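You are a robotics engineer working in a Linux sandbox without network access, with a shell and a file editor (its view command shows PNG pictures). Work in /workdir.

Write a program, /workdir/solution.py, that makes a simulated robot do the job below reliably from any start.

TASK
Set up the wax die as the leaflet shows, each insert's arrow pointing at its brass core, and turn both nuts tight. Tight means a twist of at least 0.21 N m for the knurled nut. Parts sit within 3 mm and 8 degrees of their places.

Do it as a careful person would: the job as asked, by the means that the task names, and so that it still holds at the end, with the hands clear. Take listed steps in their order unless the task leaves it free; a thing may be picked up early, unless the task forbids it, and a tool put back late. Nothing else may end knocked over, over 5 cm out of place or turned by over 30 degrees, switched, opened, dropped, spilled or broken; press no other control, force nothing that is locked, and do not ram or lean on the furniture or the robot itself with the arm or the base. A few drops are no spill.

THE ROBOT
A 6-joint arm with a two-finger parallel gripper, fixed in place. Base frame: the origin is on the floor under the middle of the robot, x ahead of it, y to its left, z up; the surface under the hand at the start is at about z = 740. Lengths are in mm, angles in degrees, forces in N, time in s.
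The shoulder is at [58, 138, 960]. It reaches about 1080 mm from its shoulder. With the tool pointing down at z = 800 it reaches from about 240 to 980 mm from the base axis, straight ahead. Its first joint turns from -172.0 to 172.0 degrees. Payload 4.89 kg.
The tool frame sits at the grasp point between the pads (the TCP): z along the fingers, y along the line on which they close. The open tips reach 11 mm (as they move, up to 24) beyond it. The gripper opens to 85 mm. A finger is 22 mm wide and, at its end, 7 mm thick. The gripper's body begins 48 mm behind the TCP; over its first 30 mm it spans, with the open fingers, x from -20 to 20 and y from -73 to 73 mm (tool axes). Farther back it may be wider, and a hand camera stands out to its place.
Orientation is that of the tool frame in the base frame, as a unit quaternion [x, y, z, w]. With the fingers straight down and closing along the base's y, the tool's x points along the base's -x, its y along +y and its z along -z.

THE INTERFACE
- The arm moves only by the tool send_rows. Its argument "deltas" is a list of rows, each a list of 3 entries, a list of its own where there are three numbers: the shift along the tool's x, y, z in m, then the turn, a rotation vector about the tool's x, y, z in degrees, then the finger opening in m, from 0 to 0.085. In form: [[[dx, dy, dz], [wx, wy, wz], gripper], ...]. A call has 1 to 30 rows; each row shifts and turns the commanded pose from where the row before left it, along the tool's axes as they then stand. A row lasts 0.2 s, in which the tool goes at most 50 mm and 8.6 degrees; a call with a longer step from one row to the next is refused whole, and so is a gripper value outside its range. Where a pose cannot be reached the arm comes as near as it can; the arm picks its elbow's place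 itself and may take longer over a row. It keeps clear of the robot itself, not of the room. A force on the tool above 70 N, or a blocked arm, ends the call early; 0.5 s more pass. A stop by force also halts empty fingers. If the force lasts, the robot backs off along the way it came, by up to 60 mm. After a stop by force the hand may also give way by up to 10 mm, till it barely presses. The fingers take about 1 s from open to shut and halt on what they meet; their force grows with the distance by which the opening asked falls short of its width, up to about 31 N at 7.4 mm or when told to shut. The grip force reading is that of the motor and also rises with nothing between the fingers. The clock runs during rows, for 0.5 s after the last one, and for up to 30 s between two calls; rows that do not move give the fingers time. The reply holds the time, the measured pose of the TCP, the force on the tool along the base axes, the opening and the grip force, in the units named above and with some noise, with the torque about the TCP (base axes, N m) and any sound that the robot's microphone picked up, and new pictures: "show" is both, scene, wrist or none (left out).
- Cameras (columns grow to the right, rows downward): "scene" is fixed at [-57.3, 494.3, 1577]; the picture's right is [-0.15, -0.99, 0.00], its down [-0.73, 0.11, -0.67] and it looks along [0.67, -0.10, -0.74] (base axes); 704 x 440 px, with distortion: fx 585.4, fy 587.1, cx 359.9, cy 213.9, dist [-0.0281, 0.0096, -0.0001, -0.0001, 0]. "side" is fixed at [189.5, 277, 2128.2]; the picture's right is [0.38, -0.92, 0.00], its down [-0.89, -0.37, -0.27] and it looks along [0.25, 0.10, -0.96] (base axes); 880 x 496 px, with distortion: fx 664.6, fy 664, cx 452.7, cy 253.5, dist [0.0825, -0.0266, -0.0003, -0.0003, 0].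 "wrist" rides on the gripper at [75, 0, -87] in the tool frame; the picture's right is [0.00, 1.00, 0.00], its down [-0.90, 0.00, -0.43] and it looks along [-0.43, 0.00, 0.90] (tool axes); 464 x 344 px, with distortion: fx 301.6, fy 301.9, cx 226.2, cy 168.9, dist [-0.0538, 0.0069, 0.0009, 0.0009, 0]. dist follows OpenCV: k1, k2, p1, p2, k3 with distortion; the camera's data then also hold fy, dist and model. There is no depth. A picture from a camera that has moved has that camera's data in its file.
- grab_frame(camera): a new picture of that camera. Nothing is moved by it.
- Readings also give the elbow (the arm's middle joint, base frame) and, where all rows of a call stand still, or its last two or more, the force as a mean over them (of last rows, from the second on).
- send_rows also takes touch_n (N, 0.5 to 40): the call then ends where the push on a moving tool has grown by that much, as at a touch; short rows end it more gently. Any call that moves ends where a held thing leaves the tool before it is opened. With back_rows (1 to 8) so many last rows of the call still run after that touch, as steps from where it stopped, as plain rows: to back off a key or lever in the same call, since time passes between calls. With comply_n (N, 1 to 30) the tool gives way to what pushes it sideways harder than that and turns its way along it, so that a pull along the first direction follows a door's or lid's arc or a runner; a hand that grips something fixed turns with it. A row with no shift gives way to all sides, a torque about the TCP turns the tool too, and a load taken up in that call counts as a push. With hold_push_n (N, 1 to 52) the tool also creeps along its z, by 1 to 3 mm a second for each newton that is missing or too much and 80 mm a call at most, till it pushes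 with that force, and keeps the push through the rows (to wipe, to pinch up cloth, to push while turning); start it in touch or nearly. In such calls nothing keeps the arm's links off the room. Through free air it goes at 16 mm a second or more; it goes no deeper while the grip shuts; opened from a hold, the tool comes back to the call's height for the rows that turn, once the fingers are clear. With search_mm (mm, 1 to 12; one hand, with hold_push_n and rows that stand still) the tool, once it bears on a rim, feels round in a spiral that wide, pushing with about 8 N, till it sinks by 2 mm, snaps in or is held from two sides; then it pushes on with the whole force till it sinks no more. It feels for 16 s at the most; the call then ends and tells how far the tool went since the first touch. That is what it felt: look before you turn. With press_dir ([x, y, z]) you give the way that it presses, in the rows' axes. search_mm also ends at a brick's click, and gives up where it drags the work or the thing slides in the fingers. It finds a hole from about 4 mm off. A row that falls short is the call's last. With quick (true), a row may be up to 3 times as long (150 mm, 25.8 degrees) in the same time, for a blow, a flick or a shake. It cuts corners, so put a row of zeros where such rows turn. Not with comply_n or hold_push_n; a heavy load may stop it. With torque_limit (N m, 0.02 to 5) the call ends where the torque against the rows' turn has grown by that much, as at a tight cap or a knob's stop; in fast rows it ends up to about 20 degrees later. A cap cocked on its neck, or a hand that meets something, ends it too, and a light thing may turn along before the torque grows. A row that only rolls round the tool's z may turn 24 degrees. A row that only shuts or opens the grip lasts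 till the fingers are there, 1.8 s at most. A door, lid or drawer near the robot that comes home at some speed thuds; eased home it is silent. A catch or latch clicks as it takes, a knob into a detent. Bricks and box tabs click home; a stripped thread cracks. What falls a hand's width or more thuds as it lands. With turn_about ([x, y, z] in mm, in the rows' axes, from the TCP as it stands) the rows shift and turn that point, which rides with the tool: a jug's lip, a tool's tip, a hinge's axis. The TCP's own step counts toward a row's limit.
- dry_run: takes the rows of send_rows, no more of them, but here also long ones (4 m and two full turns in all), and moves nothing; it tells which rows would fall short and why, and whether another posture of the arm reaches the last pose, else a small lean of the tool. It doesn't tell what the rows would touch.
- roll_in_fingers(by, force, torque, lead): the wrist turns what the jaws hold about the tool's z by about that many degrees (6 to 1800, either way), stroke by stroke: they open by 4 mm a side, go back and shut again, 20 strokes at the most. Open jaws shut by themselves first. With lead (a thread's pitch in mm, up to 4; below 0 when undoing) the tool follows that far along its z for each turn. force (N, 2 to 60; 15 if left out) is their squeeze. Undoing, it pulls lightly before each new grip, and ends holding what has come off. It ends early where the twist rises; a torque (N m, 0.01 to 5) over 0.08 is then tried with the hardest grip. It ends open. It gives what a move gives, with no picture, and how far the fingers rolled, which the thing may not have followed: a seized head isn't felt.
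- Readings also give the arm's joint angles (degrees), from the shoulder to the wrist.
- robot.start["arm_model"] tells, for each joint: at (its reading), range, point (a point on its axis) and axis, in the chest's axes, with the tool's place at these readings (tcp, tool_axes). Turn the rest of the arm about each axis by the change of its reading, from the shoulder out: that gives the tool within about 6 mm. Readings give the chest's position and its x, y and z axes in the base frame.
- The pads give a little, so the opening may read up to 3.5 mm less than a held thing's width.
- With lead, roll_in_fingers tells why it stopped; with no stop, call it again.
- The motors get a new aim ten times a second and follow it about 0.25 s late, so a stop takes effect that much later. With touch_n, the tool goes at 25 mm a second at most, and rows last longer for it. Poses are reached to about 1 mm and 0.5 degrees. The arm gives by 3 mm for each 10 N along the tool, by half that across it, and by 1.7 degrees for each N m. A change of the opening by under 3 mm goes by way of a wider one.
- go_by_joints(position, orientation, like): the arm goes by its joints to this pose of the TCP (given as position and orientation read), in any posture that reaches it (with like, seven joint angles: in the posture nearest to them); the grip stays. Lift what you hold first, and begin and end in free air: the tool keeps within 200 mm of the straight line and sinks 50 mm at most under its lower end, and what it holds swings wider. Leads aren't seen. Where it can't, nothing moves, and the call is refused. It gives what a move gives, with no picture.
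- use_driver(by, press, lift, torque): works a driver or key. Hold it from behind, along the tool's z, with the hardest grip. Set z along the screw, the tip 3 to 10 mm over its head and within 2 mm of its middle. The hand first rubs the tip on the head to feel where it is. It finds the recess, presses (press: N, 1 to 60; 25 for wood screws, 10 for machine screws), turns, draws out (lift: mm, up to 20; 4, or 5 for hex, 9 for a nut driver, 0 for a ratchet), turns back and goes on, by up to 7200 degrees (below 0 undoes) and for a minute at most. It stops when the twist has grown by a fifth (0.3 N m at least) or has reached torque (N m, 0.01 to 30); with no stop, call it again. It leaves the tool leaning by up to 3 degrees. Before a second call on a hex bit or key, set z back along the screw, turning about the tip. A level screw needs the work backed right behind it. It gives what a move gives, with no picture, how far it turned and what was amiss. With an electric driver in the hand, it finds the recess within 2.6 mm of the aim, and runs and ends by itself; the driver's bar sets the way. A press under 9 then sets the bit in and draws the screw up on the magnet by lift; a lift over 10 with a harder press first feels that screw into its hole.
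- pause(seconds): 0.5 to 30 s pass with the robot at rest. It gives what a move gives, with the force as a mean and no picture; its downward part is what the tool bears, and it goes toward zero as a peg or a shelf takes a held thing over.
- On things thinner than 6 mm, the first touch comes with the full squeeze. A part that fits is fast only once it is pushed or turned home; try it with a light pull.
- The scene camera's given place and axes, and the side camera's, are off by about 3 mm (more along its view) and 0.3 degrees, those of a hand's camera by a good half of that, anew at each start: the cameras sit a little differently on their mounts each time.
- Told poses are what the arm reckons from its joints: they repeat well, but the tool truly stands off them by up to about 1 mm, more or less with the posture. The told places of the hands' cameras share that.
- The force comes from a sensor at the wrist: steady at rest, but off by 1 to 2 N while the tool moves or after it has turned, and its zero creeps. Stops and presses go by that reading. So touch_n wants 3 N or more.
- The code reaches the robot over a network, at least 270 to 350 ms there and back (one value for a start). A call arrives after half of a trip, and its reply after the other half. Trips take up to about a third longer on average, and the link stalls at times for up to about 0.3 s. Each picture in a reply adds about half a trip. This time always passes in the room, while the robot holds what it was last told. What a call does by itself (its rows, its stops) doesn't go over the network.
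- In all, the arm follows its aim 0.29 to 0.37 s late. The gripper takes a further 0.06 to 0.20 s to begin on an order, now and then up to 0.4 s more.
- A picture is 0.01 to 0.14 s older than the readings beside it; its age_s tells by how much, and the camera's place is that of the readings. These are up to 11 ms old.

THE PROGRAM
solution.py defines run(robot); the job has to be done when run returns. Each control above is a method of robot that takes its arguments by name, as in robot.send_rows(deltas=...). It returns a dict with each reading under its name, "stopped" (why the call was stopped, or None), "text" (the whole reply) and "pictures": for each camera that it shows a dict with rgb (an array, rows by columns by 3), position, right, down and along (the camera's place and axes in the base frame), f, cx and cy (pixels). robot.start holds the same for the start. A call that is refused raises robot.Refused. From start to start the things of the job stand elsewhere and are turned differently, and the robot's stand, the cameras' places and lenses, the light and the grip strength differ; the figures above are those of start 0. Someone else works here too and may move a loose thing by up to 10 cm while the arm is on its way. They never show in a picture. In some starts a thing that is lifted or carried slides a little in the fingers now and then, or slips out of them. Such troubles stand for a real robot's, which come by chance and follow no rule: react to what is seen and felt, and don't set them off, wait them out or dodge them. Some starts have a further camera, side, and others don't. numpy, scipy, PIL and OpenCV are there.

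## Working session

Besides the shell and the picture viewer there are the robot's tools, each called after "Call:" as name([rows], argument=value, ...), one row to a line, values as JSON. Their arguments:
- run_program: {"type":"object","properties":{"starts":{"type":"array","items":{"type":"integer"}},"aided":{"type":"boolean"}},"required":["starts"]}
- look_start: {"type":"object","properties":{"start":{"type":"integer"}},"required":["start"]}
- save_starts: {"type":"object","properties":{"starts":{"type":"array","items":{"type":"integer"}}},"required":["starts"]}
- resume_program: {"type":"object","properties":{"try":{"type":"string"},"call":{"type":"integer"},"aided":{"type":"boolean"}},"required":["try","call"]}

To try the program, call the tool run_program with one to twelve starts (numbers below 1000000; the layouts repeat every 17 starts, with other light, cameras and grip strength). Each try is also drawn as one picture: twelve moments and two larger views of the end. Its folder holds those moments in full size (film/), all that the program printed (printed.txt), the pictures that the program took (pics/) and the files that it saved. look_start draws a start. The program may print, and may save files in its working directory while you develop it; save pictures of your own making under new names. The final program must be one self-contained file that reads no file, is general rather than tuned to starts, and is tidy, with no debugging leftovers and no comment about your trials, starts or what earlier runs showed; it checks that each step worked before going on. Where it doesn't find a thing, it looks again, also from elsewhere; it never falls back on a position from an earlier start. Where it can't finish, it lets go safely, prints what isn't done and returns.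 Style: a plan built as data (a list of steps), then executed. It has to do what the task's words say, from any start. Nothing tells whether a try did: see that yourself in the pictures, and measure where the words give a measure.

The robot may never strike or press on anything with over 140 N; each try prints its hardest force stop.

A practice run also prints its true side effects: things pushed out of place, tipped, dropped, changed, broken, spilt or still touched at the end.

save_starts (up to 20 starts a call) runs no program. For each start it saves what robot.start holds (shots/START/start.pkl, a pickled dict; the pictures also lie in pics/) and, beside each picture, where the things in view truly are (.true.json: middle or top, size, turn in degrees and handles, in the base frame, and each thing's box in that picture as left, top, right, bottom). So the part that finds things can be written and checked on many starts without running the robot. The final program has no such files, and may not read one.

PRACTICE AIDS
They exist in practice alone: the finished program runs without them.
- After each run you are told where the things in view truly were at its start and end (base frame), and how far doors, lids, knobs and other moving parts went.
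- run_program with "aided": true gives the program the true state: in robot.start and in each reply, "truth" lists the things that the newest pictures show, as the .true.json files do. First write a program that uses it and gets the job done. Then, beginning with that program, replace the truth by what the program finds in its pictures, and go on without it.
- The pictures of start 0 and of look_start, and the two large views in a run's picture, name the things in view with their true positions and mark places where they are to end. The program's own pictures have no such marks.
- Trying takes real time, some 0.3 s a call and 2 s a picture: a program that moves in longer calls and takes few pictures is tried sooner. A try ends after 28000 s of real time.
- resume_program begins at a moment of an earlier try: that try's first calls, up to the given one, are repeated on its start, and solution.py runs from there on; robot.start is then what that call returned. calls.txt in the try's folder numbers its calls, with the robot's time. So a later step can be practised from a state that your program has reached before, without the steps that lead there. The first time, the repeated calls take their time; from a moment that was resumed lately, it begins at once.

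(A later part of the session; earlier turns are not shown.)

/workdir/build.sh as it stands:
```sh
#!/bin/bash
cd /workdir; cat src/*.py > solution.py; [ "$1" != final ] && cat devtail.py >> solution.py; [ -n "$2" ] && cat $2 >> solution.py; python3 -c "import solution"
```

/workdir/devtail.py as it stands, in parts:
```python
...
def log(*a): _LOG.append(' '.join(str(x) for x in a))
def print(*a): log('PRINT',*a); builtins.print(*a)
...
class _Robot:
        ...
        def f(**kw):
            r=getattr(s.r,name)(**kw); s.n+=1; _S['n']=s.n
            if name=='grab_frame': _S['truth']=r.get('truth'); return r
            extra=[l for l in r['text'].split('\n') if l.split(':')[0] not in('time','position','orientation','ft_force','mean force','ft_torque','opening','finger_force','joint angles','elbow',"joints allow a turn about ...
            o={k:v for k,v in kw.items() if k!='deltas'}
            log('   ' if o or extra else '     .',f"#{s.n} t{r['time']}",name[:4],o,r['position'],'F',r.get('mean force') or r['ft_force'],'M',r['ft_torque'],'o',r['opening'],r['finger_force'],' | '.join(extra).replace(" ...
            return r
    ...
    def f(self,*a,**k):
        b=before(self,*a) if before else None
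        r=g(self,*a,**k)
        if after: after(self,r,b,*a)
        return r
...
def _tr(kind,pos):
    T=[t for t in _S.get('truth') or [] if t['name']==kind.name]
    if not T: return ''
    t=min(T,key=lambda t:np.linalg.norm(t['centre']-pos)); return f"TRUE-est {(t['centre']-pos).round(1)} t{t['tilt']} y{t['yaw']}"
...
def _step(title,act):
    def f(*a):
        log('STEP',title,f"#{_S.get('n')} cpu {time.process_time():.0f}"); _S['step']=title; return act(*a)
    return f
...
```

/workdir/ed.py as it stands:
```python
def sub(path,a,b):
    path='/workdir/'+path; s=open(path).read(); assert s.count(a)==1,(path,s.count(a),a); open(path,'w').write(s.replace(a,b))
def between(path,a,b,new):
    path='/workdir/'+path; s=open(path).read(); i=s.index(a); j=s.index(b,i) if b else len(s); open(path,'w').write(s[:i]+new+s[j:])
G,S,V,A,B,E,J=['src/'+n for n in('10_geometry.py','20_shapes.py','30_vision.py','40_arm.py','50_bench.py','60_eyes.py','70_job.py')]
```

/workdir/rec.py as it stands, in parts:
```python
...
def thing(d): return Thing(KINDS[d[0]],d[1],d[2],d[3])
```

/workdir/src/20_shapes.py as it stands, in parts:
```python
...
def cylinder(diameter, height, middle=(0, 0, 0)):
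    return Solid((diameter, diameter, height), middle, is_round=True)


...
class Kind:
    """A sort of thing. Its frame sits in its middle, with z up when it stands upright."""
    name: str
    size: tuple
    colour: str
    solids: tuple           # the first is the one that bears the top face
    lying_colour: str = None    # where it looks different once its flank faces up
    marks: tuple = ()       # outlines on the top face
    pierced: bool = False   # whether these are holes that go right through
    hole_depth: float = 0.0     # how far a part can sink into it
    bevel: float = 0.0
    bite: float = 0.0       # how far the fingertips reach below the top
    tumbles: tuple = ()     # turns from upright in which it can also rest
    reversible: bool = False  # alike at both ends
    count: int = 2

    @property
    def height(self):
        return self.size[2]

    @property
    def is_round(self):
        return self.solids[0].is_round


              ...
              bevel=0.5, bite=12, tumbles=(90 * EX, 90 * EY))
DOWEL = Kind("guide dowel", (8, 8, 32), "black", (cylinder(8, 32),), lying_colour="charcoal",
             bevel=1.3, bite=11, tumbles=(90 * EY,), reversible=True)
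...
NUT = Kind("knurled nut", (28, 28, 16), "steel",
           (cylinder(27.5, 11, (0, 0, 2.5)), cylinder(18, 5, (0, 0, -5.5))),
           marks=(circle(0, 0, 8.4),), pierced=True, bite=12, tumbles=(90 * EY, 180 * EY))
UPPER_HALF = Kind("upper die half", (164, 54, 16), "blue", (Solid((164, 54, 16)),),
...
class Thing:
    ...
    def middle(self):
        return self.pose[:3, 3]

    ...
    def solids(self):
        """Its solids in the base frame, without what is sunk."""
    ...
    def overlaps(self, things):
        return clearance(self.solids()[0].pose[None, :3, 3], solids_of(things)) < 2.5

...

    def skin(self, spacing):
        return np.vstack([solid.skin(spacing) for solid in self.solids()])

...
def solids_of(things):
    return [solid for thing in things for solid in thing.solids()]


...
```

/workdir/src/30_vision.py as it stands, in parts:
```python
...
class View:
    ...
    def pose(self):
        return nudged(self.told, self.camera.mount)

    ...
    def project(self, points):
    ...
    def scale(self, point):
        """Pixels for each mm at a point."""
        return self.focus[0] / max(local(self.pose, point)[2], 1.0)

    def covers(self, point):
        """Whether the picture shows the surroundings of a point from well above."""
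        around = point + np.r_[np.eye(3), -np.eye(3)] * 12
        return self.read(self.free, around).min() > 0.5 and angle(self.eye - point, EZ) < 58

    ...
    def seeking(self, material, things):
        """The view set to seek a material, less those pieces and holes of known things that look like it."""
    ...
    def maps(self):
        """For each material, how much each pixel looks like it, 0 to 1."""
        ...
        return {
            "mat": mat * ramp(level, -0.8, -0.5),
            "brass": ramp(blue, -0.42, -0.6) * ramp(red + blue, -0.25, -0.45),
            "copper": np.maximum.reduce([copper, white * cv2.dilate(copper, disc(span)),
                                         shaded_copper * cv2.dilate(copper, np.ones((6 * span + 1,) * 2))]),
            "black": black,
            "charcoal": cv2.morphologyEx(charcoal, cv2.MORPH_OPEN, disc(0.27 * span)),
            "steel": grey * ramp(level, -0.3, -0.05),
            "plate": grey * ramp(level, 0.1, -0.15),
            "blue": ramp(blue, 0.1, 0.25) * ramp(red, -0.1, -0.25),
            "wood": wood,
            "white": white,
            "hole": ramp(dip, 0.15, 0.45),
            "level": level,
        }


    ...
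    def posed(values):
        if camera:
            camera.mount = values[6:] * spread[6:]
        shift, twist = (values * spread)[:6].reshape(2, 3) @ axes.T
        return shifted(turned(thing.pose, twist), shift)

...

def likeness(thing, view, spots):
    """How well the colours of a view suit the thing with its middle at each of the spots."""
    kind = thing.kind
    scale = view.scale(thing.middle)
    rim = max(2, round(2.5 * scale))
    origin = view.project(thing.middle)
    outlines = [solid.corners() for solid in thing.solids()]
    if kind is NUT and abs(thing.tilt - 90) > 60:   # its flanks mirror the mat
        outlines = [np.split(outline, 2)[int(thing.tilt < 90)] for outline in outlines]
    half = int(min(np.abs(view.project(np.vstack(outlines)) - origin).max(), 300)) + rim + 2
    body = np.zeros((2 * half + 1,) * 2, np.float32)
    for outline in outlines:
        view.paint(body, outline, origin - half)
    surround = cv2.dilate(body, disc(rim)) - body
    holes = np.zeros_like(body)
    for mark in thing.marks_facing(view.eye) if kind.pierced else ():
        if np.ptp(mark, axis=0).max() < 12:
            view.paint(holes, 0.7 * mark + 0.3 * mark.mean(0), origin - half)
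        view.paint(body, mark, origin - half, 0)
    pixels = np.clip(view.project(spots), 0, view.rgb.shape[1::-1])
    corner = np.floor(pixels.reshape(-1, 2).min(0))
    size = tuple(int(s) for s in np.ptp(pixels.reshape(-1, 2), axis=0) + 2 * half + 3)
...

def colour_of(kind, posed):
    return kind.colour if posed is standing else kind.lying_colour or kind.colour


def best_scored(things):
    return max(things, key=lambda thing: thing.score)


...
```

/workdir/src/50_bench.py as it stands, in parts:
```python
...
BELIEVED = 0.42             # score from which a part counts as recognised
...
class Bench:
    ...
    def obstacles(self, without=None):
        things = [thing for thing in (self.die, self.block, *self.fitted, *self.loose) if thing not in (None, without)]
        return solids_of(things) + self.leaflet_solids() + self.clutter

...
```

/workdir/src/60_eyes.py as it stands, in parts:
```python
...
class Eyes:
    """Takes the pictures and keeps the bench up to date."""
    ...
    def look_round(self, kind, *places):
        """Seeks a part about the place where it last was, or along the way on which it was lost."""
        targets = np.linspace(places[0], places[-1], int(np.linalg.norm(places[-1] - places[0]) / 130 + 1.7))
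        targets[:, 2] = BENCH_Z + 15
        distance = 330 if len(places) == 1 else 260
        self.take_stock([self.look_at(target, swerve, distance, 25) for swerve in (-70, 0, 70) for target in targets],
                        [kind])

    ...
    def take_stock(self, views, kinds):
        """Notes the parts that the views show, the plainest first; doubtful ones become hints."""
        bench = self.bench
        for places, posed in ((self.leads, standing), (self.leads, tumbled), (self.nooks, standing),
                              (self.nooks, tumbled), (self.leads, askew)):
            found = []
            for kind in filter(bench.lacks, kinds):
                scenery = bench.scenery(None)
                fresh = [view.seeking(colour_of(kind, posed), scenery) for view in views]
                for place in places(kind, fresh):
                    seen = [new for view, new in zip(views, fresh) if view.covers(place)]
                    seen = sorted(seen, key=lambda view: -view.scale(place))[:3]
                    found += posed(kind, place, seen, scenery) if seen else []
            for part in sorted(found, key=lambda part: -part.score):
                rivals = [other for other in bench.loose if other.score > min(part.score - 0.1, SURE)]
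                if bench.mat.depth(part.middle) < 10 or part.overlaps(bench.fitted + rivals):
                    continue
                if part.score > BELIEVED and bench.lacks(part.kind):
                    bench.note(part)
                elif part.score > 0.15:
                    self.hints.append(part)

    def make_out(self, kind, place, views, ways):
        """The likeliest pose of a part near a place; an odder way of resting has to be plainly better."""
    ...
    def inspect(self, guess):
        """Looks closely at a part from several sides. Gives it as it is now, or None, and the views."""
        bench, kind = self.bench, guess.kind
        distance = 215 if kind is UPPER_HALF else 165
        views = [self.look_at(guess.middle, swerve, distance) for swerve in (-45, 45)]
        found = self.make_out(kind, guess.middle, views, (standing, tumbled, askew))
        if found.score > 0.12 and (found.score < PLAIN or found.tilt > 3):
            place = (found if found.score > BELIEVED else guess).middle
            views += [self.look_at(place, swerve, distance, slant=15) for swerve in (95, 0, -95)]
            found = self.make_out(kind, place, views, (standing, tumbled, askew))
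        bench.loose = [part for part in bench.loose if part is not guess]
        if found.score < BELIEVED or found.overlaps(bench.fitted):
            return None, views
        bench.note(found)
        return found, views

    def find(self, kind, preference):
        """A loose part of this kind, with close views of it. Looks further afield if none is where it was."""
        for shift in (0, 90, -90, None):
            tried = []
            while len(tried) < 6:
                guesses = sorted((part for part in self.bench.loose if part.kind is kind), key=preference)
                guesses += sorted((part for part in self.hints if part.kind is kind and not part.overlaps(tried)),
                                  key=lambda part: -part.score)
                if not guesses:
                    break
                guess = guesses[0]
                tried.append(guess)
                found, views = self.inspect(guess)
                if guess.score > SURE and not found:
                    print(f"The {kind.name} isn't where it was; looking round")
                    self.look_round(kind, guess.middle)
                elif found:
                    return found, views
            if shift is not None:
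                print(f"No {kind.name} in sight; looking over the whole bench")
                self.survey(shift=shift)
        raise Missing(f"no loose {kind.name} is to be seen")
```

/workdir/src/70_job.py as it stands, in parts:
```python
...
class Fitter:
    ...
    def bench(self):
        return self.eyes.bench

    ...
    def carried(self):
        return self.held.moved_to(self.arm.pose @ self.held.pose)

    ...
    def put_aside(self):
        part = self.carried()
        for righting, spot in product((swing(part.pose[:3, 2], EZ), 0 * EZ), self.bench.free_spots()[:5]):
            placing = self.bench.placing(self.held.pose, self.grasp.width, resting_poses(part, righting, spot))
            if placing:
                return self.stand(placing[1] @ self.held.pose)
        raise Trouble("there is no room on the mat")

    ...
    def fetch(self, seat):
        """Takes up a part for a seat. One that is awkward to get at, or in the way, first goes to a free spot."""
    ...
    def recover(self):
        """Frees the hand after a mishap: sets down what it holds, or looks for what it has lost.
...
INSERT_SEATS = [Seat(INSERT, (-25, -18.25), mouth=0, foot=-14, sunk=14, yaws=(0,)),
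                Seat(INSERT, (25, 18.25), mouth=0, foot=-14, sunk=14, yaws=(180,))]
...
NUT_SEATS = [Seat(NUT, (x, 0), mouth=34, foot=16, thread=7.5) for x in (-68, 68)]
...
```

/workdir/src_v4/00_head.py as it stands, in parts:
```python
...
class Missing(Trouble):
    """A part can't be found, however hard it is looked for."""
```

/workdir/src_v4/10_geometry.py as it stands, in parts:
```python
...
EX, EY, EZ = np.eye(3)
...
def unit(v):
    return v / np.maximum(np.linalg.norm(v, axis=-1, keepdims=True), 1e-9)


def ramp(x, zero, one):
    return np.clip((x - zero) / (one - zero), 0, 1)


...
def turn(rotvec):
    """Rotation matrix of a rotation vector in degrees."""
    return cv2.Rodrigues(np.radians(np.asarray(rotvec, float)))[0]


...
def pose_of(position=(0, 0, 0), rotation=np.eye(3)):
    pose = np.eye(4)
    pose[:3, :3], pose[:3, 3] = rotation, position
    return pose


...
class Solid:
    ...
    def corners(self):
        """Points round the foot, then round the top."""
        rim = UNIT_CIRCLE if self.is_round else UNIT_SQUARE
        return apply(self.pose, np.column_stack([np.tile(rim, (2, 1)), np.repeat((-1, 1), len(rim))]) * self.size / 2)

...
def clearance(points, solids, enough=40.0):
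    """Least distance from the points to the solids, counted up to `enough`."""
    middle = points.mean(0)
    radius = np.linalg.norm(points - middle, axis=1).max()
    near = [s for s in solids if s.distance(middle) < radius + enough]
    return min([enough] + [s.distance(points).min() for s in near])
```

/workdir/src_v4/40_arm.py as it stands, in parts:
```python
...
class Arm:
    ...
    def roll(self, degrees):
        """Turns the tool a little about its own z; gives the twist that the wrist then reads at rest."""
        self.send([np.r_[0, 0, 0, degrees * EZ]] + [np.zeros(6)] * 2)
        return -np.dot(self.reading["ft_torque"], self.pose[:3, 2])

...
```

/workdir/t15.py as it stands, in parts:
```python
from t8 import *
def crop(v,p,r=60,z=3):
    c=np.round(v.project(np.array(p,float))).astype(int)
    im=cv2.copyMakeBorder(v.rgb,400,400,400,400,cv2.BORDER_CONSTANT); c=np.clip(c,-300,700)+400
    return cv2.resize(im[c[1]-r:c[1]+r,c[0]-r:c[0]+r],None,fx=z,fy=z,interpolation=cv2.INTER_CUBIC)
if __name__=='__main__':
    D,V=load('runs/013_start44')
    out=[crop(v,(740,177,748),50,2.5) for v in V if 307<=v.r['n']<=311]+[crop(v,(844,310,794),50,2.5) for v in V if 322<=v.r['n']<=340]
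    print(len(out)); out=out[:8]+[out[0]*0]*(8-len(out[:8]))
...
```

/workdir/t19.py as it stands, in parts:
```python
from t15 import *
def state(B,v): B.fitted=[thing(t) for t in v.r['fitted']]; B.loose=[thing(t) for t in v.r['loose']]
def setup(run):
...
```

```bash
cd /workdir && for s in 53 54 55; do grep -v '^    ' runs/016_start$s/log.txt | sed 's/ y-\?[0-9.]*//g; s/  */ /g' | cut -c1-200 | grep -v '^ held\|^ let go\|^ seated None\|gap19\|gap20' | tail -n +4 ; done
```

```text
STEP knurled nut #32 cpu 42
 inspect #36 nut[822.7 202.2 748.2] t0.0 s0.91 -> nut[823.1 202. 747.9] t0.0 s0.97 TRUE-est [-0.1 1. 0.1] t0
 pickaw/lean 40.0 [-0. -0. 0.] w28 o40 gap3.9 cost0.0 
RESULT fetched TRUE-est [-0.3 0.3 0.1] t0
DROP #48 [555. 273. 740.] [([576.0, 302.0, 752.0], 45), ([879.0, 246.0, 748.0], 0)]
ROUND #69 knurled nut [823. 202. 748.] nut[879.8 245.4 747.9] t0.1 s0.89 TRUE [([576.0, 302.0, 752.0], 45), ([879.0, 246.0, 748.0], 0)]
 inspect #79 nut[441.7 777.1 747.6] t0.0 s0.42 -> None TRUE-est [ 134.3 -475.1 4.4] t45
 inspect #89 nut[481.6 652.4 747.6] t0.0 s0.36 -> None TRUE-est [ 94.4 -350.4 4.4] t45
 inspect #99 nut[393.5 732.3 746.4] t0.0 s0.30 -> None TRUE-est [ 182.5 -430.3 5.6] t45
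 inspect #109 nut[396.8 566. 747.2] t0.0 s0.27 -> None TRUE-est [ 179.2 -264. 4.8] t45
 inspect #119 nut[371. 625.2 748.3] t0.0 s0.25 -> None TRUE-est [ 205. -323.2 3.7] t45
 inspect #129 nut[454. 710.1 748.1] t0.0 s0.23 -> None TRUE-est [ 122. -408.1 3.9] t45
PRINT No knurled nut in sight; looking over the whole bench
PRINT Trying again dev: no survey
PRINT FAILED knurled nut dev: no survey
EXTRA #131 {'name': 'knurled nut', 'centre': [576.0, 302.0, 752.0], 'size': [28.0, 28.0, 16.0], 'yaw': 15.0, 'tilt': 45, 'foot_top_z': [733.0, 771.0]}
STEP nozzle bush #141 cpu 73
 inspect #145 bush[412.4 436.1 751.6] t0.0 s0.88 -> bush[412.2 436.9 751.6] t0.0 s0.94 TRUE-est [-0.2 0.1 0.4] t0
 pickaw/lean 40.0 [ 0. 0. -0.] w22 o34 gap13.6 cost0.0 
RESULT fetched TRUE-est [-0.2 0.3 0.8] t0
DROP #157 [555. 273. 740.] [([547.0, 274.0, 751.0], 90)]
ROUND #178 nozzle bush [412. 437. 752.] bush[547.4 272.7 751.1] t90.0 s0.68 TRUE [([547.0, 274.0, 751.0], 90)]
 inspect #188 bush[547.4 272.7 751.1] t90.0 s0.68 -> bush[547.6 273.5 750.9] t90.1 s0.70 TRUE-est [-0.6 0.5 0.1] t90
 pickaw/lean 26.0 [ 20. -41. 0.] w22 o34 gap0.7 cost14.6 STAGE
 inspect #206 bush[428.2 358.1 752. ] t0.0 s1.00 -> bush[428.5 357.6 751.5] t0.0 s0.94 TRUE-est [-0.5 0.4 0.5] t0
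 pickaw/lean 40.0 [-0. -0. 0.] w22 o34 gap13.5 cost0.0 
RESULT fetched TRUE-est [-0.6 -0.2 0.5] t0
DROP #221 [555. 273. 740.] [([550.0, 269.0, 751.0], 90)]
ROUND #236 nozzle bush [428. 358. 751.] bush[550.5 268.7 751.1] t90.0 s0.69 TRUE [([550.0, 269.0, 751.0], 90)]
 inspect #246 bush[550.5 268.7 751.1] t90.0 s0.69 -> bush[550.3 268.8 751. ] t90.1 s0.69 TRUE-est [-0.3 0.2 -0. ] t90
 pickaw/lean 36.0 [ 27. -36. 0.] w22 o34 gap0.7 cost14.6 STAGE
 inspect #267 bush[428.2 358.1 752. ] t0.0 s1.00 -> bush[428.3 359. 751.3] t0.0 s0.96 TRUE-est [-0.3 -0. 0.7] t0
 pickaw/lean 40.0 [ 0. 0. -0.] w22 o34 gap13.3 cost0.0 
RESULT fetched TRUE-est [-0.3 0. 0.8] t1
DROP #278 [555. 273. 740.] [([528.0, 264.0, 752.0], 180)]
ROUND #293 nozzle bush [428. 359. 751.] bush[528.5 263.4 751.9] t179.9 s0.85 TRUE [([528.0, 264.0, 752.0], 180)]
 inspect #303 bush[528.5 263.4 751.9] t179.9 s0.85 -> bush[528.4 263.7 751.9] t180.0 s0.86 TRUE-est [-0.4 0.3 0.1] t180
 pickaw/lean 30.0 [-27. 47. 0.] w22 o34 gap0.7 cost27.3 STAGE
 inspect #327 bush[428.2 358.1 751. ] t90.0 s1.00 -> bush[428. 358.8 750.8] t90.0 s0.64 TRUE-est [-1. 0.2 0.2] t90
 pickaw/lean 51.0 [-35. 28. 0.] w22 o34 gap0.7 cost14.6 STAGE
 inspect #347 bush[808.8 17.3 752. ] t0.0 s1.00 -> bush[809.7 19.5 751.4] t0.0 s0.96 TRUE-est [-0.7 0.5 0.6] t0
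 pickaw/lean 40.0 [-0. -0. 0.] w22 o34 gap13.4 cost0.0 
RESULT fetched TRUE-est [-0.8 0.5 0.7] t0
STEP head insert #358 cpu 309
 inspect #362 insert[585.6 558.9 761.7] t0.0 s0.85 -> insert[585.3 559.2 761.7] t0.0 s0.84 TRUE-est [-0.3 0.8 0.3] t0
 pickaw/lean 44.0 [-0. -0. 0.] w10 o22 gap7.8 cost0.0 
RESULT fetched TRUE-est [-0.9 -0.3 -0.3] t0
DROP #373 [428. 358. 740.] [([443.0, 367.0, 756.0], 0), ([613.0, 449.0, 756.0], 0)]
ROUND #394 head insert [585. 559. 762.] insert[614.1 449.2 755.5] t0.1 s0.79; insert[443.2 366.5 756. ] t0.0 s0.63 TRUE [([443.0, 367.0, 756.0], 0), ([613.0, 449.0, 756.0], 0)]
 inspect #398 insert[443.2 366.5 756. ] t0.0 s0.63 -> insert[443.7 366.3 755.5] t0.1 s0.73 TRUE-est [-0.7 0.7 0.5] t0
RESULT fetched TRUE-est [-0.4 -0.3 0.4] t0
PRINT The wax die is set up and both nuts are tight.
STEP knurled nut #32 cpu 39
 inspect #36 nut[834.6 288.6 748.2] t0.0 s0.94 -> nut[835.1 288.8 747.9] t0.1 s0.97 TRUE-est [-0.1 -0.8 0.1] t0
 pickaw/lean 40.0 [ 0. 0. -0.] w28 o40 gap3.9 cost0.0 
RESULT fetched TRUE-est [ 0.1 -1. 0.2] t0
PRINT a move stopped in row 7: the held thing left the tool
DROP #48 [724. 132. 740.] [([844.0, 213.0, 748.0], 0), ([839.0, 285.0, 748.0], 0)]
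ROUND #62 knurled nut [835. 289. 748.] nut[843.7 213.2 748.1] t0.0 s0.91; nut[838.4 285.8 747.9] t0.0 s0.97 TRUE [([844.0, 213.0, 748.0], 0), ([839.0, 285.0, 748.0], 0)]
 inspect #66 nut[838.4 285.8 747.9] t0.0 s0.97 -> nut[839. 286.2 747.6] t0.1 s0.97 TRUE-est [ 0. -1.2 0.4] t0
 pickaw/lean 50.0 [ 0. 0. -0.] w28 o40 gap3.5 cost0.0 
RESULT fetched TRUE-est [-0.4 -0.1 0.4] t0
DROP #78 [724. 132. 740.] [([844.0, 213.0, 748.0], 0), ([733.0, 149.0, 748.0], 0)]
ROUND #99 knurled nut [839. 286. 748.] nut[732.4 149. 748.2] t0.0 s1.00 TRUE [([844.0, 213.0, 748.0], 0), ([733.0, 149.0, 748.0], 0)]
 inspect #103 nut[732.4 149. 748.2] t0.0 s1.00 -> None TRUE-est [73.6 23. -0.2] t0
PRINT The knurled nut isn't where it was; looking round
ROUND #109 knurled nut [732. 149. 748.] nut[805.8 172.5 748.1] t0.0 s0.92 TRUE [([844.0, 213.0, 748.0], 0), ([806.0, 172.0, 748.0], 0)]
 inspect #113 nut[805.8 172.5 748.1] t0.0 s0.92 -> nut[806.1 172.6 748. ] t0.0 s0.95 TRUE-est [-0.1 -0.6 -0. ] t0
 pickaw/lean 50.0 [ 0. 0. -0.] w28 o40 gap4.0 cost0.0 
RESULT fetched TRUE-est [-0.3 -0.1 -0.5] t0
DROP #126 [724. 132. 740.] [([844.0, 213.0, 748.0], 0), ([732.0, 147.0, 748.0], 0)]
ROUND #141 knurled nut [806. 173. 748.] nut[731.8 147.5 748. ] t0.0 s0.96 TRUE [([844.0, 213.0, 748.0], 0), ([732.0, 147.0, 748.0], 0)]
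 inspect #145 nut[731.8 147.5 748. ] t0.0 s0.96 -> nut[732.5 147.5 747.7] t0.0 s0.91 TRUE-est [-0.5 -0.5 0.3] t0
 pickaw/lean 50.0 [ 0. 0. -0.] w28 o40 gap3.7 cost0.0 
RESULT fetched TRUE-est [-0.5 -0.4 0.5] t0
DROP #156 [724. 132. 740.] [([844.0, 213.0, 748.0], 0), ([737.0, 137.0, 748.0], 0)]
ROUND #171 knurled nut [732. 147. 748.] nut[736.9 137. 747.7] t0.0 s0.78 TRUE [([844.0, 213.0, 748.0], 0), ([737.0, 137.0, 748.0], 0)]
 inspect #175 nut[736.9 137. 747.7] t0.0 s0.78 -> nut[737.3 137.2 747.7] t0.0 s0.88 TRUE-est [-0.3 -0.2 0.3] t0
 pickaw/lean 40.0 [ 0. 0. -0.] w28 o40 gap3.7 cost0.0 
RESULT fetched TRUE-est [-0.3 0.1 0.6] t0
STEP nozzle bush #187 cpu 66
 inspect #191 bush[457.6 615. 751.8] t0.0 s0.92 -> bush[458.2 615.7 751.4] t0.0 s0.95 TRUE-est [-0.2 -0.7 0.6] t0
 pickaw/lean 40.0 [ 0. 0. -0.] w22 o34 gap13.4 cost0.0 
RESULT fetched TRUE-est [-0.3 -0.2 0.7] t0
DROP #202 [512. 344. 740.] [([505.0, 326.0, 752.0], 180)]
ROUND #223 nozzle bush [458. 616. 751.] bush[504.4 326.6 752. ] t179.9 s0.82 TRUE [([505.0, 326.0, 752.0], 180)]
 inspect #233 bush[504.4 326.6 752. ] t179.9 s0.82 -> bush[504.8 326.9 751.7] t180.0 s0.85 TRUE-est [ 0.2 -0.9 0.3] t180
 pickaw/lean 60.0 [-47. 27. 0.] w22 o34 gap0.7 cost27.9 STAGE
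 inspect #257 bush[363.8 492.8 750.9] t90.0 s1.00 -> bush[362.7 493.6 750.9] t90.0 s0.65 TRUE-est [ 0.3 -0.6 0.1] t90
 pickaw/lean 43.0 [-31. 33. 0.] w22 o34 gap0.7 cost14.6 STAGE
 inspect #277 bush[512.1 344.1 752. ] t0.0 s1.00 -> bush[511.9 344.7 751.7] t0.0 s0.94 TRUE-est [-0.9 -0.7 0.3] t0
 pickaw/lean 40.0 [ 0. 0. -0.] w22 o34 gap13.7 cost0.0 
RESULT fetched TRUE-est [-0.6 -1.1 0.3] t1
DROP #290 [512. 344. 740.] [([502.0, 318.0, 752.0], 180)]
ROUND #305 nozzle bush [512. 345. 752.] bush[500.1 316.5 750.9] t0.0 s0.62 TRUE [([502.0, 318.0, 752.0], 180)]
 inspect #315 bush[500.1 316.5 750.9] t0.0 s0.62 -> bush[502.7 318.6 751.9] t179.9 s0.88 TRUE-est [-0.7 -0.6 0.1] t180
 pickaw/lean 60.0 [-47. 27. 0.] w22 o34 gap0.7 cost27.2 STAGE
 inspect #339 bush[363.8 492.8 751. ] t90.0 s1.00 -> bush[361.2 492.5 750.9] t90.0 s0.68 TRUE-est [-0.2 -0.5 0.1] t90
 pickaw/lean 41.0 [-30. 34. 0.] w22 o34 gap0.7 cost14.6 STAGE
 inspect #357 bush[512.1 344.1 752. ] t0.0 s1.00 -> bush[510.6 343.8 751.8] t0.0 s0.92 TRUE-est [-0.6 -0.8 0.2] t0
 pickaw/lean 40.0 [ 0. 0. -0.] w22 o34 gap13.8 cost0.0 
RESULT fetched TRUE-est [-0.5 -0.9 0.4] t0
DROP #369 [512. 344. 740.] [([492.0, 328.0, 752.0], 180)]
ROUND #378 nozzle bush [511. 344. 752.] bush[492.3 328.6 752. ] t179.9 s0.89 TRUE [([492.0, 328.0, 752.0], 180)]
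 inspect #388 bush[492.3 328.6 752. ] t179.9 s0.89 -> bush[492.5 328.8 751.8] t179.9 s0.89 TRUE-est [-0.5 -0.8 0.2] t180
 pickaw/lean 60.0 [-47. 27. 0.] w22 o34 gap0.7 cost27.4 STAGE
 inspect #412 bush[363.8 492.8 751. ] t90.0 s1.00 -> bush[363.1 490. 750.9] t90.0 s0.67 TRUE-est [-0.1 -0. 0.1] t90
 pickaw/lean 43.0 [-30. 33. 0.] w22 o34 gap0.7 cost14.5 STAGE
 inspect #430 bush[512.1 344.1 752. ] t0.0 s1.00 -> bush[511.3 344.7 751.4] t0.0 s0.93 TRUE-est [-0.3 -0.7 0.6] t0
 pickaw/lean 40.0 [ 0. 0. -0.] w22 o34 gap13.4 cost0.0 
RESULT fetched TRUE-est [-0.2 -0.4 0.7] t0
STEP head insert #441 cpu 432
 inspect #445 insert[603.5 552.2 762.2] t0.1 s0.89 -> insert[603.7 552.6 761.7] t0.0 s0.84 TRUE-est [ 0.3 -0.6 0.3] t0
 pickaw/lean 43.0 [-0. -0. 0.] w10 o22 gap7.6 cost0.0 
RESULT fetched TRUE-est [ 0.2 -0.2 0. ] t0
DROP #456 [364. 493. 740.] [([553.0, 735.0, 756.0], 0), ([380.0, 502.0, 756.0], 0)]
ROUND #477 head insert [604. 553. 762.] insert[551.8 735. 756.2] t0.1 s0.60; insert[379.9 502.1 755.1] t0.1 s0.63 TRUE [([553.0, 735.0, 756.0], 0), ([380.0, 502.0, 756.0], 0)]
 inspect #481 insert[379.9 502.1 755.1] t0.1 s0.63 -> insert[380.2 502.1 755.4] t0.1 s0.76 TRUE-est [-0.2 -0.1 0.6] t0
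RESULT fetched TRUE-est [ 0.2 -0.1 1. ] t1
PRINT Stopping: a move stopped in row 8: the held thing left the tool. Not done: head insert.
ROUND #503 head insert [380. 502. 755.] insert[380.9 502.2 755.3] t0.0 s0.65 TRUE [([553.0, 735.0, 756.0], 0), ([381.0, 502.0, 756.0], 0)]
STEP knurled nut #32 cpu 42
 inspect #36 nut[864.5 355.7 747.7] t0.0 s0.91 -> nut[864.3 355.8 748.1] t0.0 s0.96 TRUE-est [-0.3 0.2 -0.1] t0
 pickaw/lean 40.0 [-0. -0. 0.] w28 o40 gap4.1 cost0.0 
RESULT fetched TRUE-est [-0.2 0.1 0.3] t0
PRINT a move stopped in row 19: the held thing left the tool
DROP #47 [477. 378. 740.] [([964.0, 274.0, 748.0], 0), ([494.0, 385.0, 748.0], 0)]
ROUND #74 knurled nut [864. 356. 748.] nut[964.7 273.3 747.4] t0.0 s0.83; nut[494. 385.3 747.6] t0.0 s0.94 TRUE [([964.0, 274.0, 748.0], 0), ([494.0, 385.0, 748.0], 0)]
 inspect #78 nut[494. 385.3 747.6] t0.0 s0.94 -> nut[494.1 385.5 747.8] t0.0 s0.95 TRUE-est [-0.1 -0.5 0.2] t0
 pickaw/lean 40.0 [ 0. 0. -0.] w28 o40 gap3.8 cost0.0 
RESULT fetched TRUE-est [-0. 0.4 0.5] t0
DROP #89 [477. 378. 740.] [([964.0, 274.0, 748.0], 0), ([500.0, 389.0, 748.0], 0)]
ROUND #104 knurled nut [494. 386. 748.] nut[500.6 388.5 747.9] t0.0 s0.89 TRUE [([964.0, 274.0, 748.0], 0), ([500.0, 389.0, 748.0], 0)]
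 inspect #108 nut[500.6 388.5 747.9] t0.0 s0.89 -> nut[500.6 388.8 747.8] t0.1 s0.95 TRUE-est [-0.6 0.2 0.2] t0
 pickaw/lean 40.0 [-0. -0. 0.] w28 o40 gap3.8 cost0.0 
RESULT fetched TRUE-est [-0.7 0.4 0.5] t0
DROP #120 [477. 378. 740.] [([964.0, 274.0, 748.0], 0), ([489.0, 393.0, 748.0], 0)]
ROUND #135 knurled nut [501. 389. 748.] nut[489.2 392.3 748.2] t0.0 s0.91 TRUE [([964.0, 274.0, 748.0], 0), ([489.0, 393.0, 748.0], 0)]
 inspect #139 nut[489.2 392.3 748.2] t0.0 s0.91 -> nut[489.4 392.4 747.7] t0.0 s0.96 TRUE-est [-0.4 0.6 0.3] t0
 pickaw/lean 40.0 [-0. -0. 0.] w28 o40 gap3.7 cost0.0 
RESULT fetched TRUE-est [-0.3 0.3 0.2] t0
DROP #151 [477. 378. 740.] [([964.0, 274.0, 748.0], 0), ([501.0, 397.0, 754.0], 90)]
ROUND #166 knurled nut [489. 392. 748.] TRUE [([964.0, 274.0, 748.0], 0), ([501.0, 397.0, 754.0], 90)]
 inspect #176 nut[405.2 883.3 746.9] t0.0 s0.40 -> None TRUE-est [ 95.8 -486.3 7.1] t90
 inspect #186 nut[445.3 758.7 747.6] t0.0 s0.36 -> None TRUE-est [ 55.7 -361.7 6.4] t90
 inspect #196 nut[335.9 730.5 747.5] t0.0 s0.31 -> None TRUE-est [ 165.1 -333.5 6.5] t90
 inspect #206 nut[417.8 815.4 747.9] t0.0 s0.26 -> None TRUE-est [ 83.2 -418.4 6.1] t90
 inspect #216 nut[502.9 401.7 753.8] t90.0 s0.25 -> nut[501. 397.2 753.8] t90.0 s0.49 TRUE-est [ 0. -0.2 0.2] t90
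 pickaw/lean 40.0 [-29. 35. 0.] w28 o40 gap3.6 cost17.6 STAGE
 inspect #233 nut[816.7 208.4 748. ] t0.0 s1.00 -> nut[816.8 207.8 748. ] t0.0 s0.97 TRUE-est [ 0.2 0.2 -0. ] t0
 pickaw/lean 40.0 [-0. -0. 0.] w28 o40 gap4.0 cost0.0 
RESULT fetched TRUE-est [-0.2 0. 0.6] t0
PRINT Stopping: a move stopped in row 8: the held thing left the tool. Not done: knurled nut; nozzle bush; head insert.
ROUND #259 knurled nut [817. 208. 748.] nut[812.5 212.4 748. ] t0.0 s0.98 TRUE [([964.0, 274.0, 748.0], 0), ([812.0, 213.0, 748.0], 0)]
```

```bash
cd /workdir && cat > t28.py <<'E'
from t26 import *
rows=[[],[],[]]
g=lambda m:np.dstack([np.uint8(np.clip(m,0,1)*255)]*3)
for run,ns in (('016_start53',(56,63,69,133,135,137,139,141)),('016_start55',(158,162,166,208,210,212,214,216))):
    D,V,F,E,B=setup('runs/'+run)
    for n in ns:
        v=min(V,key=lambda v:abs(v.r['n']-n))
        for t in v.r['truth']:
            c=np.array(t['centre'])
            if t['name']=='knurled nut' and 20<t['tilt']<160 and v.covers(c):
                def cr(im): k=int(50*v.scale(c)); return cv2.resize(cv2.getRectSubPix(im,(k,k),tuple(v.project(c))),(170,170),interpolation=cv2.INTER_CUBIC)
                rows[0].append(cr((255*(v.rgb/255.)**.8).astype(np.uint8))); rows[1].append(cr(g(v.maps['steel']))); rows[2].append(cr(g(1-v.maps['mat']))); break
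n=len(rows[0]); print(n)
for r in rows: r+= [r[0]*0]*(16-n)
cv2.imwrite('v/a.png',np.vstack([np.hstack(r[k:k+8]) for k in (0,8) for r in rows])[...,::-1])
E
python3 t28.py
```

```text
15
```

View /workdir/v/a.png

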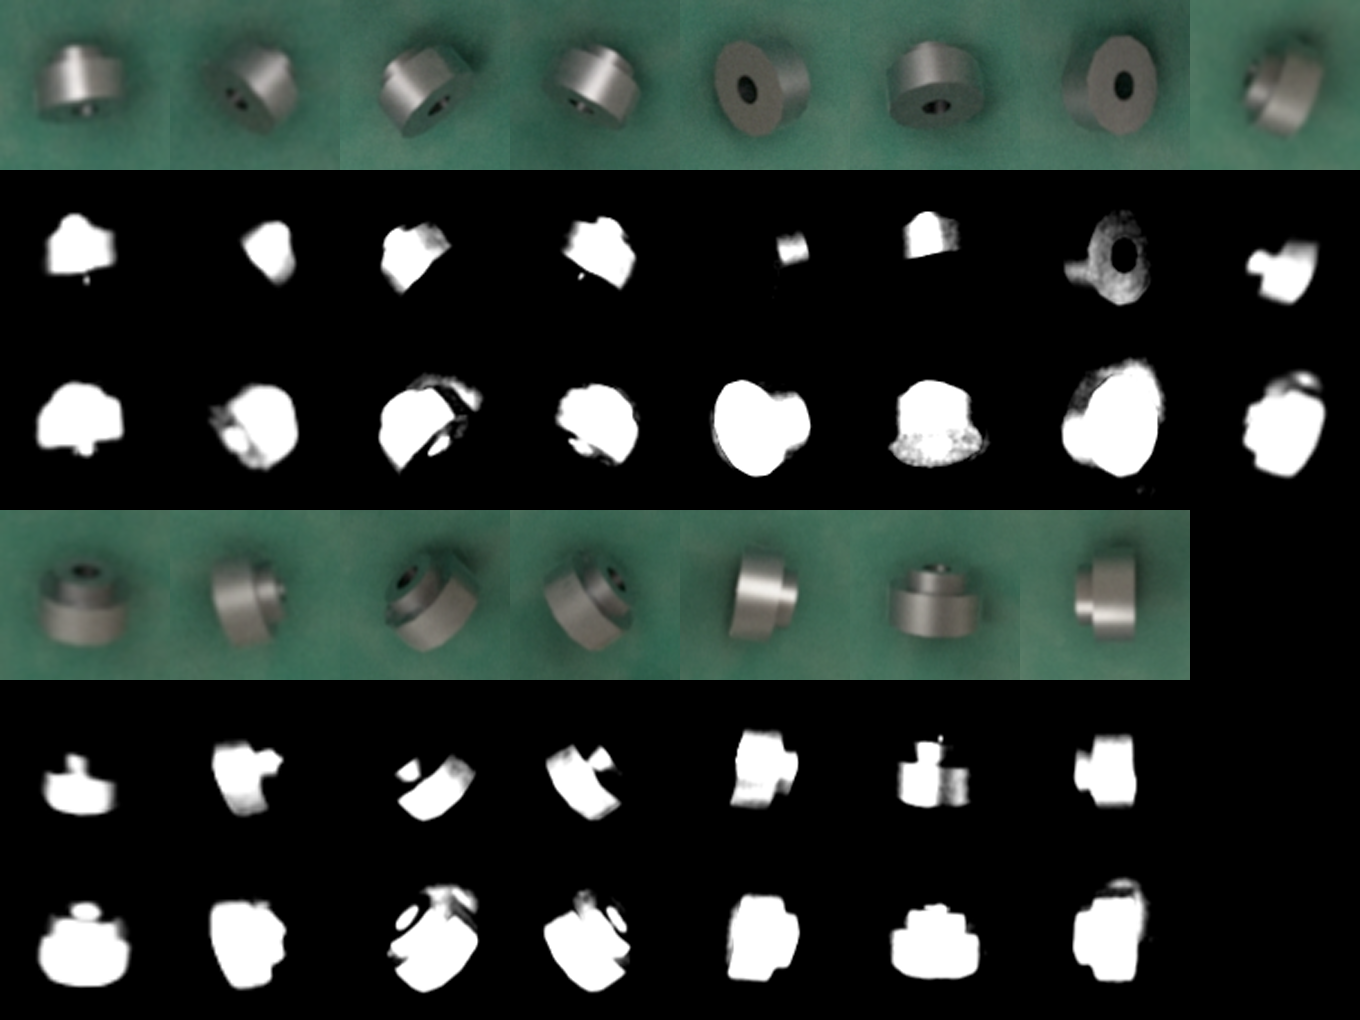

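```bash
cd /workdir && cat > e25.py <<'E'
from ed import *
sub(G,'''    def skin(self, spacing):''','''    def faces(self):
        """The corners of each face, counterclockwise as seen from outside."""
        foot, top = np.split(self.corners(), 2)
        return [top, foot[::-1], *np.stack([np.roll(foot, 1, 0), foot, top, np.roll(top, 1, 0)], 1)]

    def skin(self, spacing):''')
sub(S,'''    lying_colour: str = None    # where it looks different once its flank faces up
''','''    tumbled_colours: tuple = ()     # where it looks different once it has fallen over
''')
sub(S,'lying_colour="charcoal"','tumbled_colours=("charcoal",)')
sub(S,'''cylinder(18, 5, (0, 0, -5.5))),
''','''cylinder(18, 5, (0, 0, -5.5))), tumbled_colours=("steel", "grey"),
''')
sub(S,"bite=12, tumbles=(90 * EY, 180 * EY))","bite=12, tumbles=(45 * EY, 90 * EY, 180 * EY))")
sub(V,'''    if kind is NUT and abs(thing.tilt - 90) > 60:   # its flanks mirror the mat
        outlines = [np.split(outline, 2)[int(thing.tilt < 90)] for outline in outlines]
    half = int(min(np.abs(view.project(np.vstack(outlines)) - origin).max(), 300)) + rim + 2
''','''    half = int(min(np.abs(view.project(np.vstack(outlines)) - origin).max(), 300)) + rim + 2
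    if kind is NUT:     # being polished, it is green where it mirrors the mat
        ray = unit(thing.middle - view.eye)
        outlines = [face for solid in thing.solids() for face in solid.faces() if mirrors_ceiling(face, ray)]
''')
sub(V,'''def likeness(thing, view, spots):''','''def mirrors_ceiling(face, ray):
    normal = unit(np.cross(face[1] - face[0], face[2] - face[1]))
    return ray @ normal < 0 < ray[2] - 2 * (ray @ normal) * normal[2]


def likeness(thing, view, spots):''')
sub(V,'''            "plate": grey''','''            "grey": neutral * ramp(level, -0.7, -0.5),
            "plate": grey''')
between(V,'def colour_of(','def best_scored','''def colours_of(kind, posed):
    return kind.tumbled_colours if kind.tumbled_colours and posed is not standing else [kind.colour]


''')
sub(E,'''            for kind in filter(bench.lacks, kinds):
                scenery = bench.scenery(None)
                fresh = [view.seeking(colour_of(kind, posed), scenery) for view in views]
''','''            for kind, colour in [(k, colour) for k in filter(bench.lacks, kinds) for colour in colours_of(k, posed)]:
                scenery = bench.scenery(None)
                fresh = [view.seeking(colour, scenery) for view in views]
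''')
sub(E,'''                fresh = [view.seeking(colour_of(kind, posed), scenery) for view in views]
                found = best_scored([best] + posed(kind, place, fresh, scenery))
''','''                sets = [[view.seeking(colour, scenery) for view in views] for colour in colours_of(kind, posed)]
                found = best_scored([best] + [part for fresh in sets for part in posed(kind, place, fresh, scenery)])
''')
E
python3 e25.py; cat > t31.py <<'E'
# replay inspections: python3 t31.py run:kind[:from[:to]]
from t19 import *
import re
for a in sys.argv[1:]:
    run,only,lo,hi=(a.split(':')+['','',''])[:4]; D,V,F,E,B=setup('runs/'+run); prev=0
    for l in open(f'runs/{run}/log.txt'):
        if not l.startswith(' inspect'): continue
        n=int(re.search(r'#(\d+)',l).group(1)); vs=[v for v in V if 'inspect' in v.r['who'] and prev<v.r['n']<=n]; prev=n
        name,p=re.search(r'#\d+ (\w+)\[(.*?)\]',l).groups(); kind=[k for k in KINDS.values() if k.name.endswith(name)][0]
        if only not in name or not int(lo or 0)<=n<=int(hi or 9999): continue
        state(B,vs[0]); t=time.time(); f=E.make_out(kind,np.array(p.split(),float),vs,(standing,tumbled,askew))
        tr=min([t for t in vs[0].r['truth'] if t['name']==kind.name] or [dict(centre=[0,0,0],tilt=0)],key=lambda t:np.linalg.norm(t['centre']-f.middle))
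        print(run[-7:],n,len(vs),T(f),f'{time.time()-t:.0f}s err',(tr['centre']-f.middle).round(1),tr['tilt'],'was',re.findall(r'None|s\d\.\d+',l.split('->')[1])[0],flush=True)
        for v in vs: v.__dict__.pop('maps',None)
E
(python3 t27.py 016_start53; python3 t30.py 016_start53:nut; python3 t31.py 016_start53:nut) & (python3 t30.py 016_start55:nut; python3 t31.py 016_start55:nut:139:240 013_start44:nut:305:312) > /tmp/o1; wait; cat /tmp/o1
```

```text
016_start53 0 [576.0, 302.0, 752.0] 45 ['nut[576.2 301.3 752. ] t45 s0.69', 'nut[576.1 301.3 751.9] t45 s0.63'] 9s 13s (array([-30.,  21.,   0.]), 28, 6)
  shove (array([ -66., -168.,   19.]), array([-0., 48., -0.])) 18
016_start53 69 22s [((576.0, 302.0, 752.0), 45)] ['nut[576.3 301.4 751.9] t45 s0.67*'] H ['nut[952.7 337.8 752. ] t45 s0.32', 'nut[846.4 417.6 752. ] t45 s0.31']
start53 36 2 nut[823.1 202.  747.9] t0 s0.97 0s err [-0.1  1.   0.1] 0 was s0.97
start53 79 5 nut[440.8 782.1 748. ] t180 s0.35 7s err [ 135.2 -480.1    4. ] 45 was None
start53 89 5 nut[482.8 654.5 747.8] t180 s0.35 7s err [  93.2 -352.5    4.2] 45 was None
start53 99 5 nut[393.8 736.9 748.1] t180 s0.24 6s err [ 182.2 -434.9    3.9] 45 was None
start53 109 5 nut[396.8 571.4 748.1] t180 s0.22 7s err [ 179.2 -269.4    3.9] 45 was None
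start53 119 5 nut[368.9 628.5 748. ] t180 s0.32 7s err [ 207.1 -326.5    4. ] 45 was None
start53 129 5 nut[453.9 714.  747.9] t180 s0.22 6s err [ 122.1 -412.     4.1] 45 was None
016_start55 74 2s [((494.0, 385.0, 748.0), 0)] ['nut[494.  385.3 747.6] t0 s0.94*'] H []
016_start55 104 0s [((500.0, 389.0, 748.0), 0)] ['nut[500.6 388.5 747.9] t0 s0.89*'] H []
016_start55 135 1s [((489.0, 393.0, 748.0), 0)] ['nut[489.2 392.3 748.2] t0 s0.91*'] H []
016_start55 166 29s [((501.0, 397.0, 754.0), 90)] ['nut[501.2 397.3 753.7] t90 s0.44*'] H []
016_start55 259 1s [((812.0, 213.0, 748.0), 0)] ['nut[812.5 212.4 748. ] t0 s0.98*'] H []
start55 139 2 nut[489.4 392.4 747.7] t0 s0.96 0s err [-0.4  0.6  0.3] 0 was s0.96
start55 176 5 nut[403.1 886.1 747.8] t180 s0.39 8s err [  97.9 -489.1    6.2] 90 was None
start55 186 5 nut[447.3 762.9 747.7] t180 s0.37 8s err [  53.7 -365.9    6.3] 90 was None
start55 196 5 nut[333.9 734.1 747.9] t180 s0.31 8s err [ 167.1 -337.1    6.1] 90 was None
start55 206 5 nut[418.3 819.4 747.9] t180 s0.21 8s err [  82.7 -422.4    6.1] 90 was None
start55 216 5 nut[501.  397.2 753.8] t90 s0.65 7s err [ 0.  -0.2  0.2] 90 was s0.49
start55 233 2 nut[816.8 207.8 748. ] t0 s0.97 0s err [ 0.2  0.2 -0. ] 0 was s0.97
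start44 311 3 nut[740.4 177.3 747.7] t180 s0.81 4s err [-0.4 -0.3  0.3] 180 was s0.45
```

```bash
cd /workdir && cat > e26.py <<'E'
from ed import *
sub(E,'''        distance = 330 if len(places) == 1 else 260
''','''        distance = 330 if len(places) == 1 else 260
        self.hints = [hint for hint in self.hints if hint.kind is not kind]
''')
sub(E,'''        if found.score < BELIEVED or found.overlaps(bench.fitted):
''','''        in_the_open = clearance(found.middle[None], solids_of(bench.scenery(kind))) > 25
        if found.score < BELIEVED + 0.08 * in_the_open or found.overlaps(bench.fitted):
''')
sub(E,'''        for shift in (0, 90, -90, None):
            tried = []
            while len(tried) < 6:
''','''        tried = []
        for shift in (0, 90, -90, None):
            for _ in range(6):
''')
E
python3 e26.py; cat > x_flip.py <<'E'


# ---- DEV flip experiment
def _survey2(self,extra_views=(),shift=0.0,_s=Eyes.survey):
    if extra_views: return _s(self,extra_views,shift)
    raise Missing('dev: no survey')
Eyes.survey=_survey2
def _insp(self,g,_i=Eyes.inspect):
    f,v=_i(self,g)
    if f and _S['flip']>0:
        _S['flip']-=1; f.pose=f.pose@pose_of(rotation=turn(180*EX)); log('PRETEND')
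    return f,v
Eyes.inspect=_insp
def _play(F,seat):
    _S['flip']=2; c=[p for p in F.bench.loose if p.kind is seat.kind]; c.sort(key=lambda p:p.sunk-clearance(p.middle[None],F.bench.obstacles(p),200))
    F.bench.loose.remove(c[1]); F.bench.fitted.append(c[1])
    for k in range(4):
        try: F.fetch(seat); F.robot.grab_frame(camera='wrist'); log('RESULT fetched',_tr(seat.kind,F.carried().middle)); return F.put_aside()
        except Trouble as t: print('Trying again',t); F.recover()
PLAN=PLAN[:1]+[(s.kind.name,_step(s.kind.name,_play),s) for s in (NUT_SEATS[0],INSERT_SEATS[0])]
def print(*a):
    log('PRINT',*a)
    if str(a[0]).startswith(('FAILED','Stopping')) or 'Error' in str(a[0]): builtins.print(*a)
E
./build.sh dev x_flip.py; cat > lg <<'E'
#!/bin/bash
for r in "$@"; do echo "== $r"; grep -v '^    ' /workdir/runs/$r/log.txt | sed 's/ y-\?[0-9][0-9.]*//g; s/  */ /g; s/ t0\.[0-4]//g; s/\.0\b//g' | cut -c1-${W:-190} | grep -v '^ held\|^ let go\|^ seated None\|^CALIB\|^STEP\|cost0\.[0-9] $\|cost0 $' | tail -n +3 ; done
E
chmod +x lg
```

```text
(no output)
```

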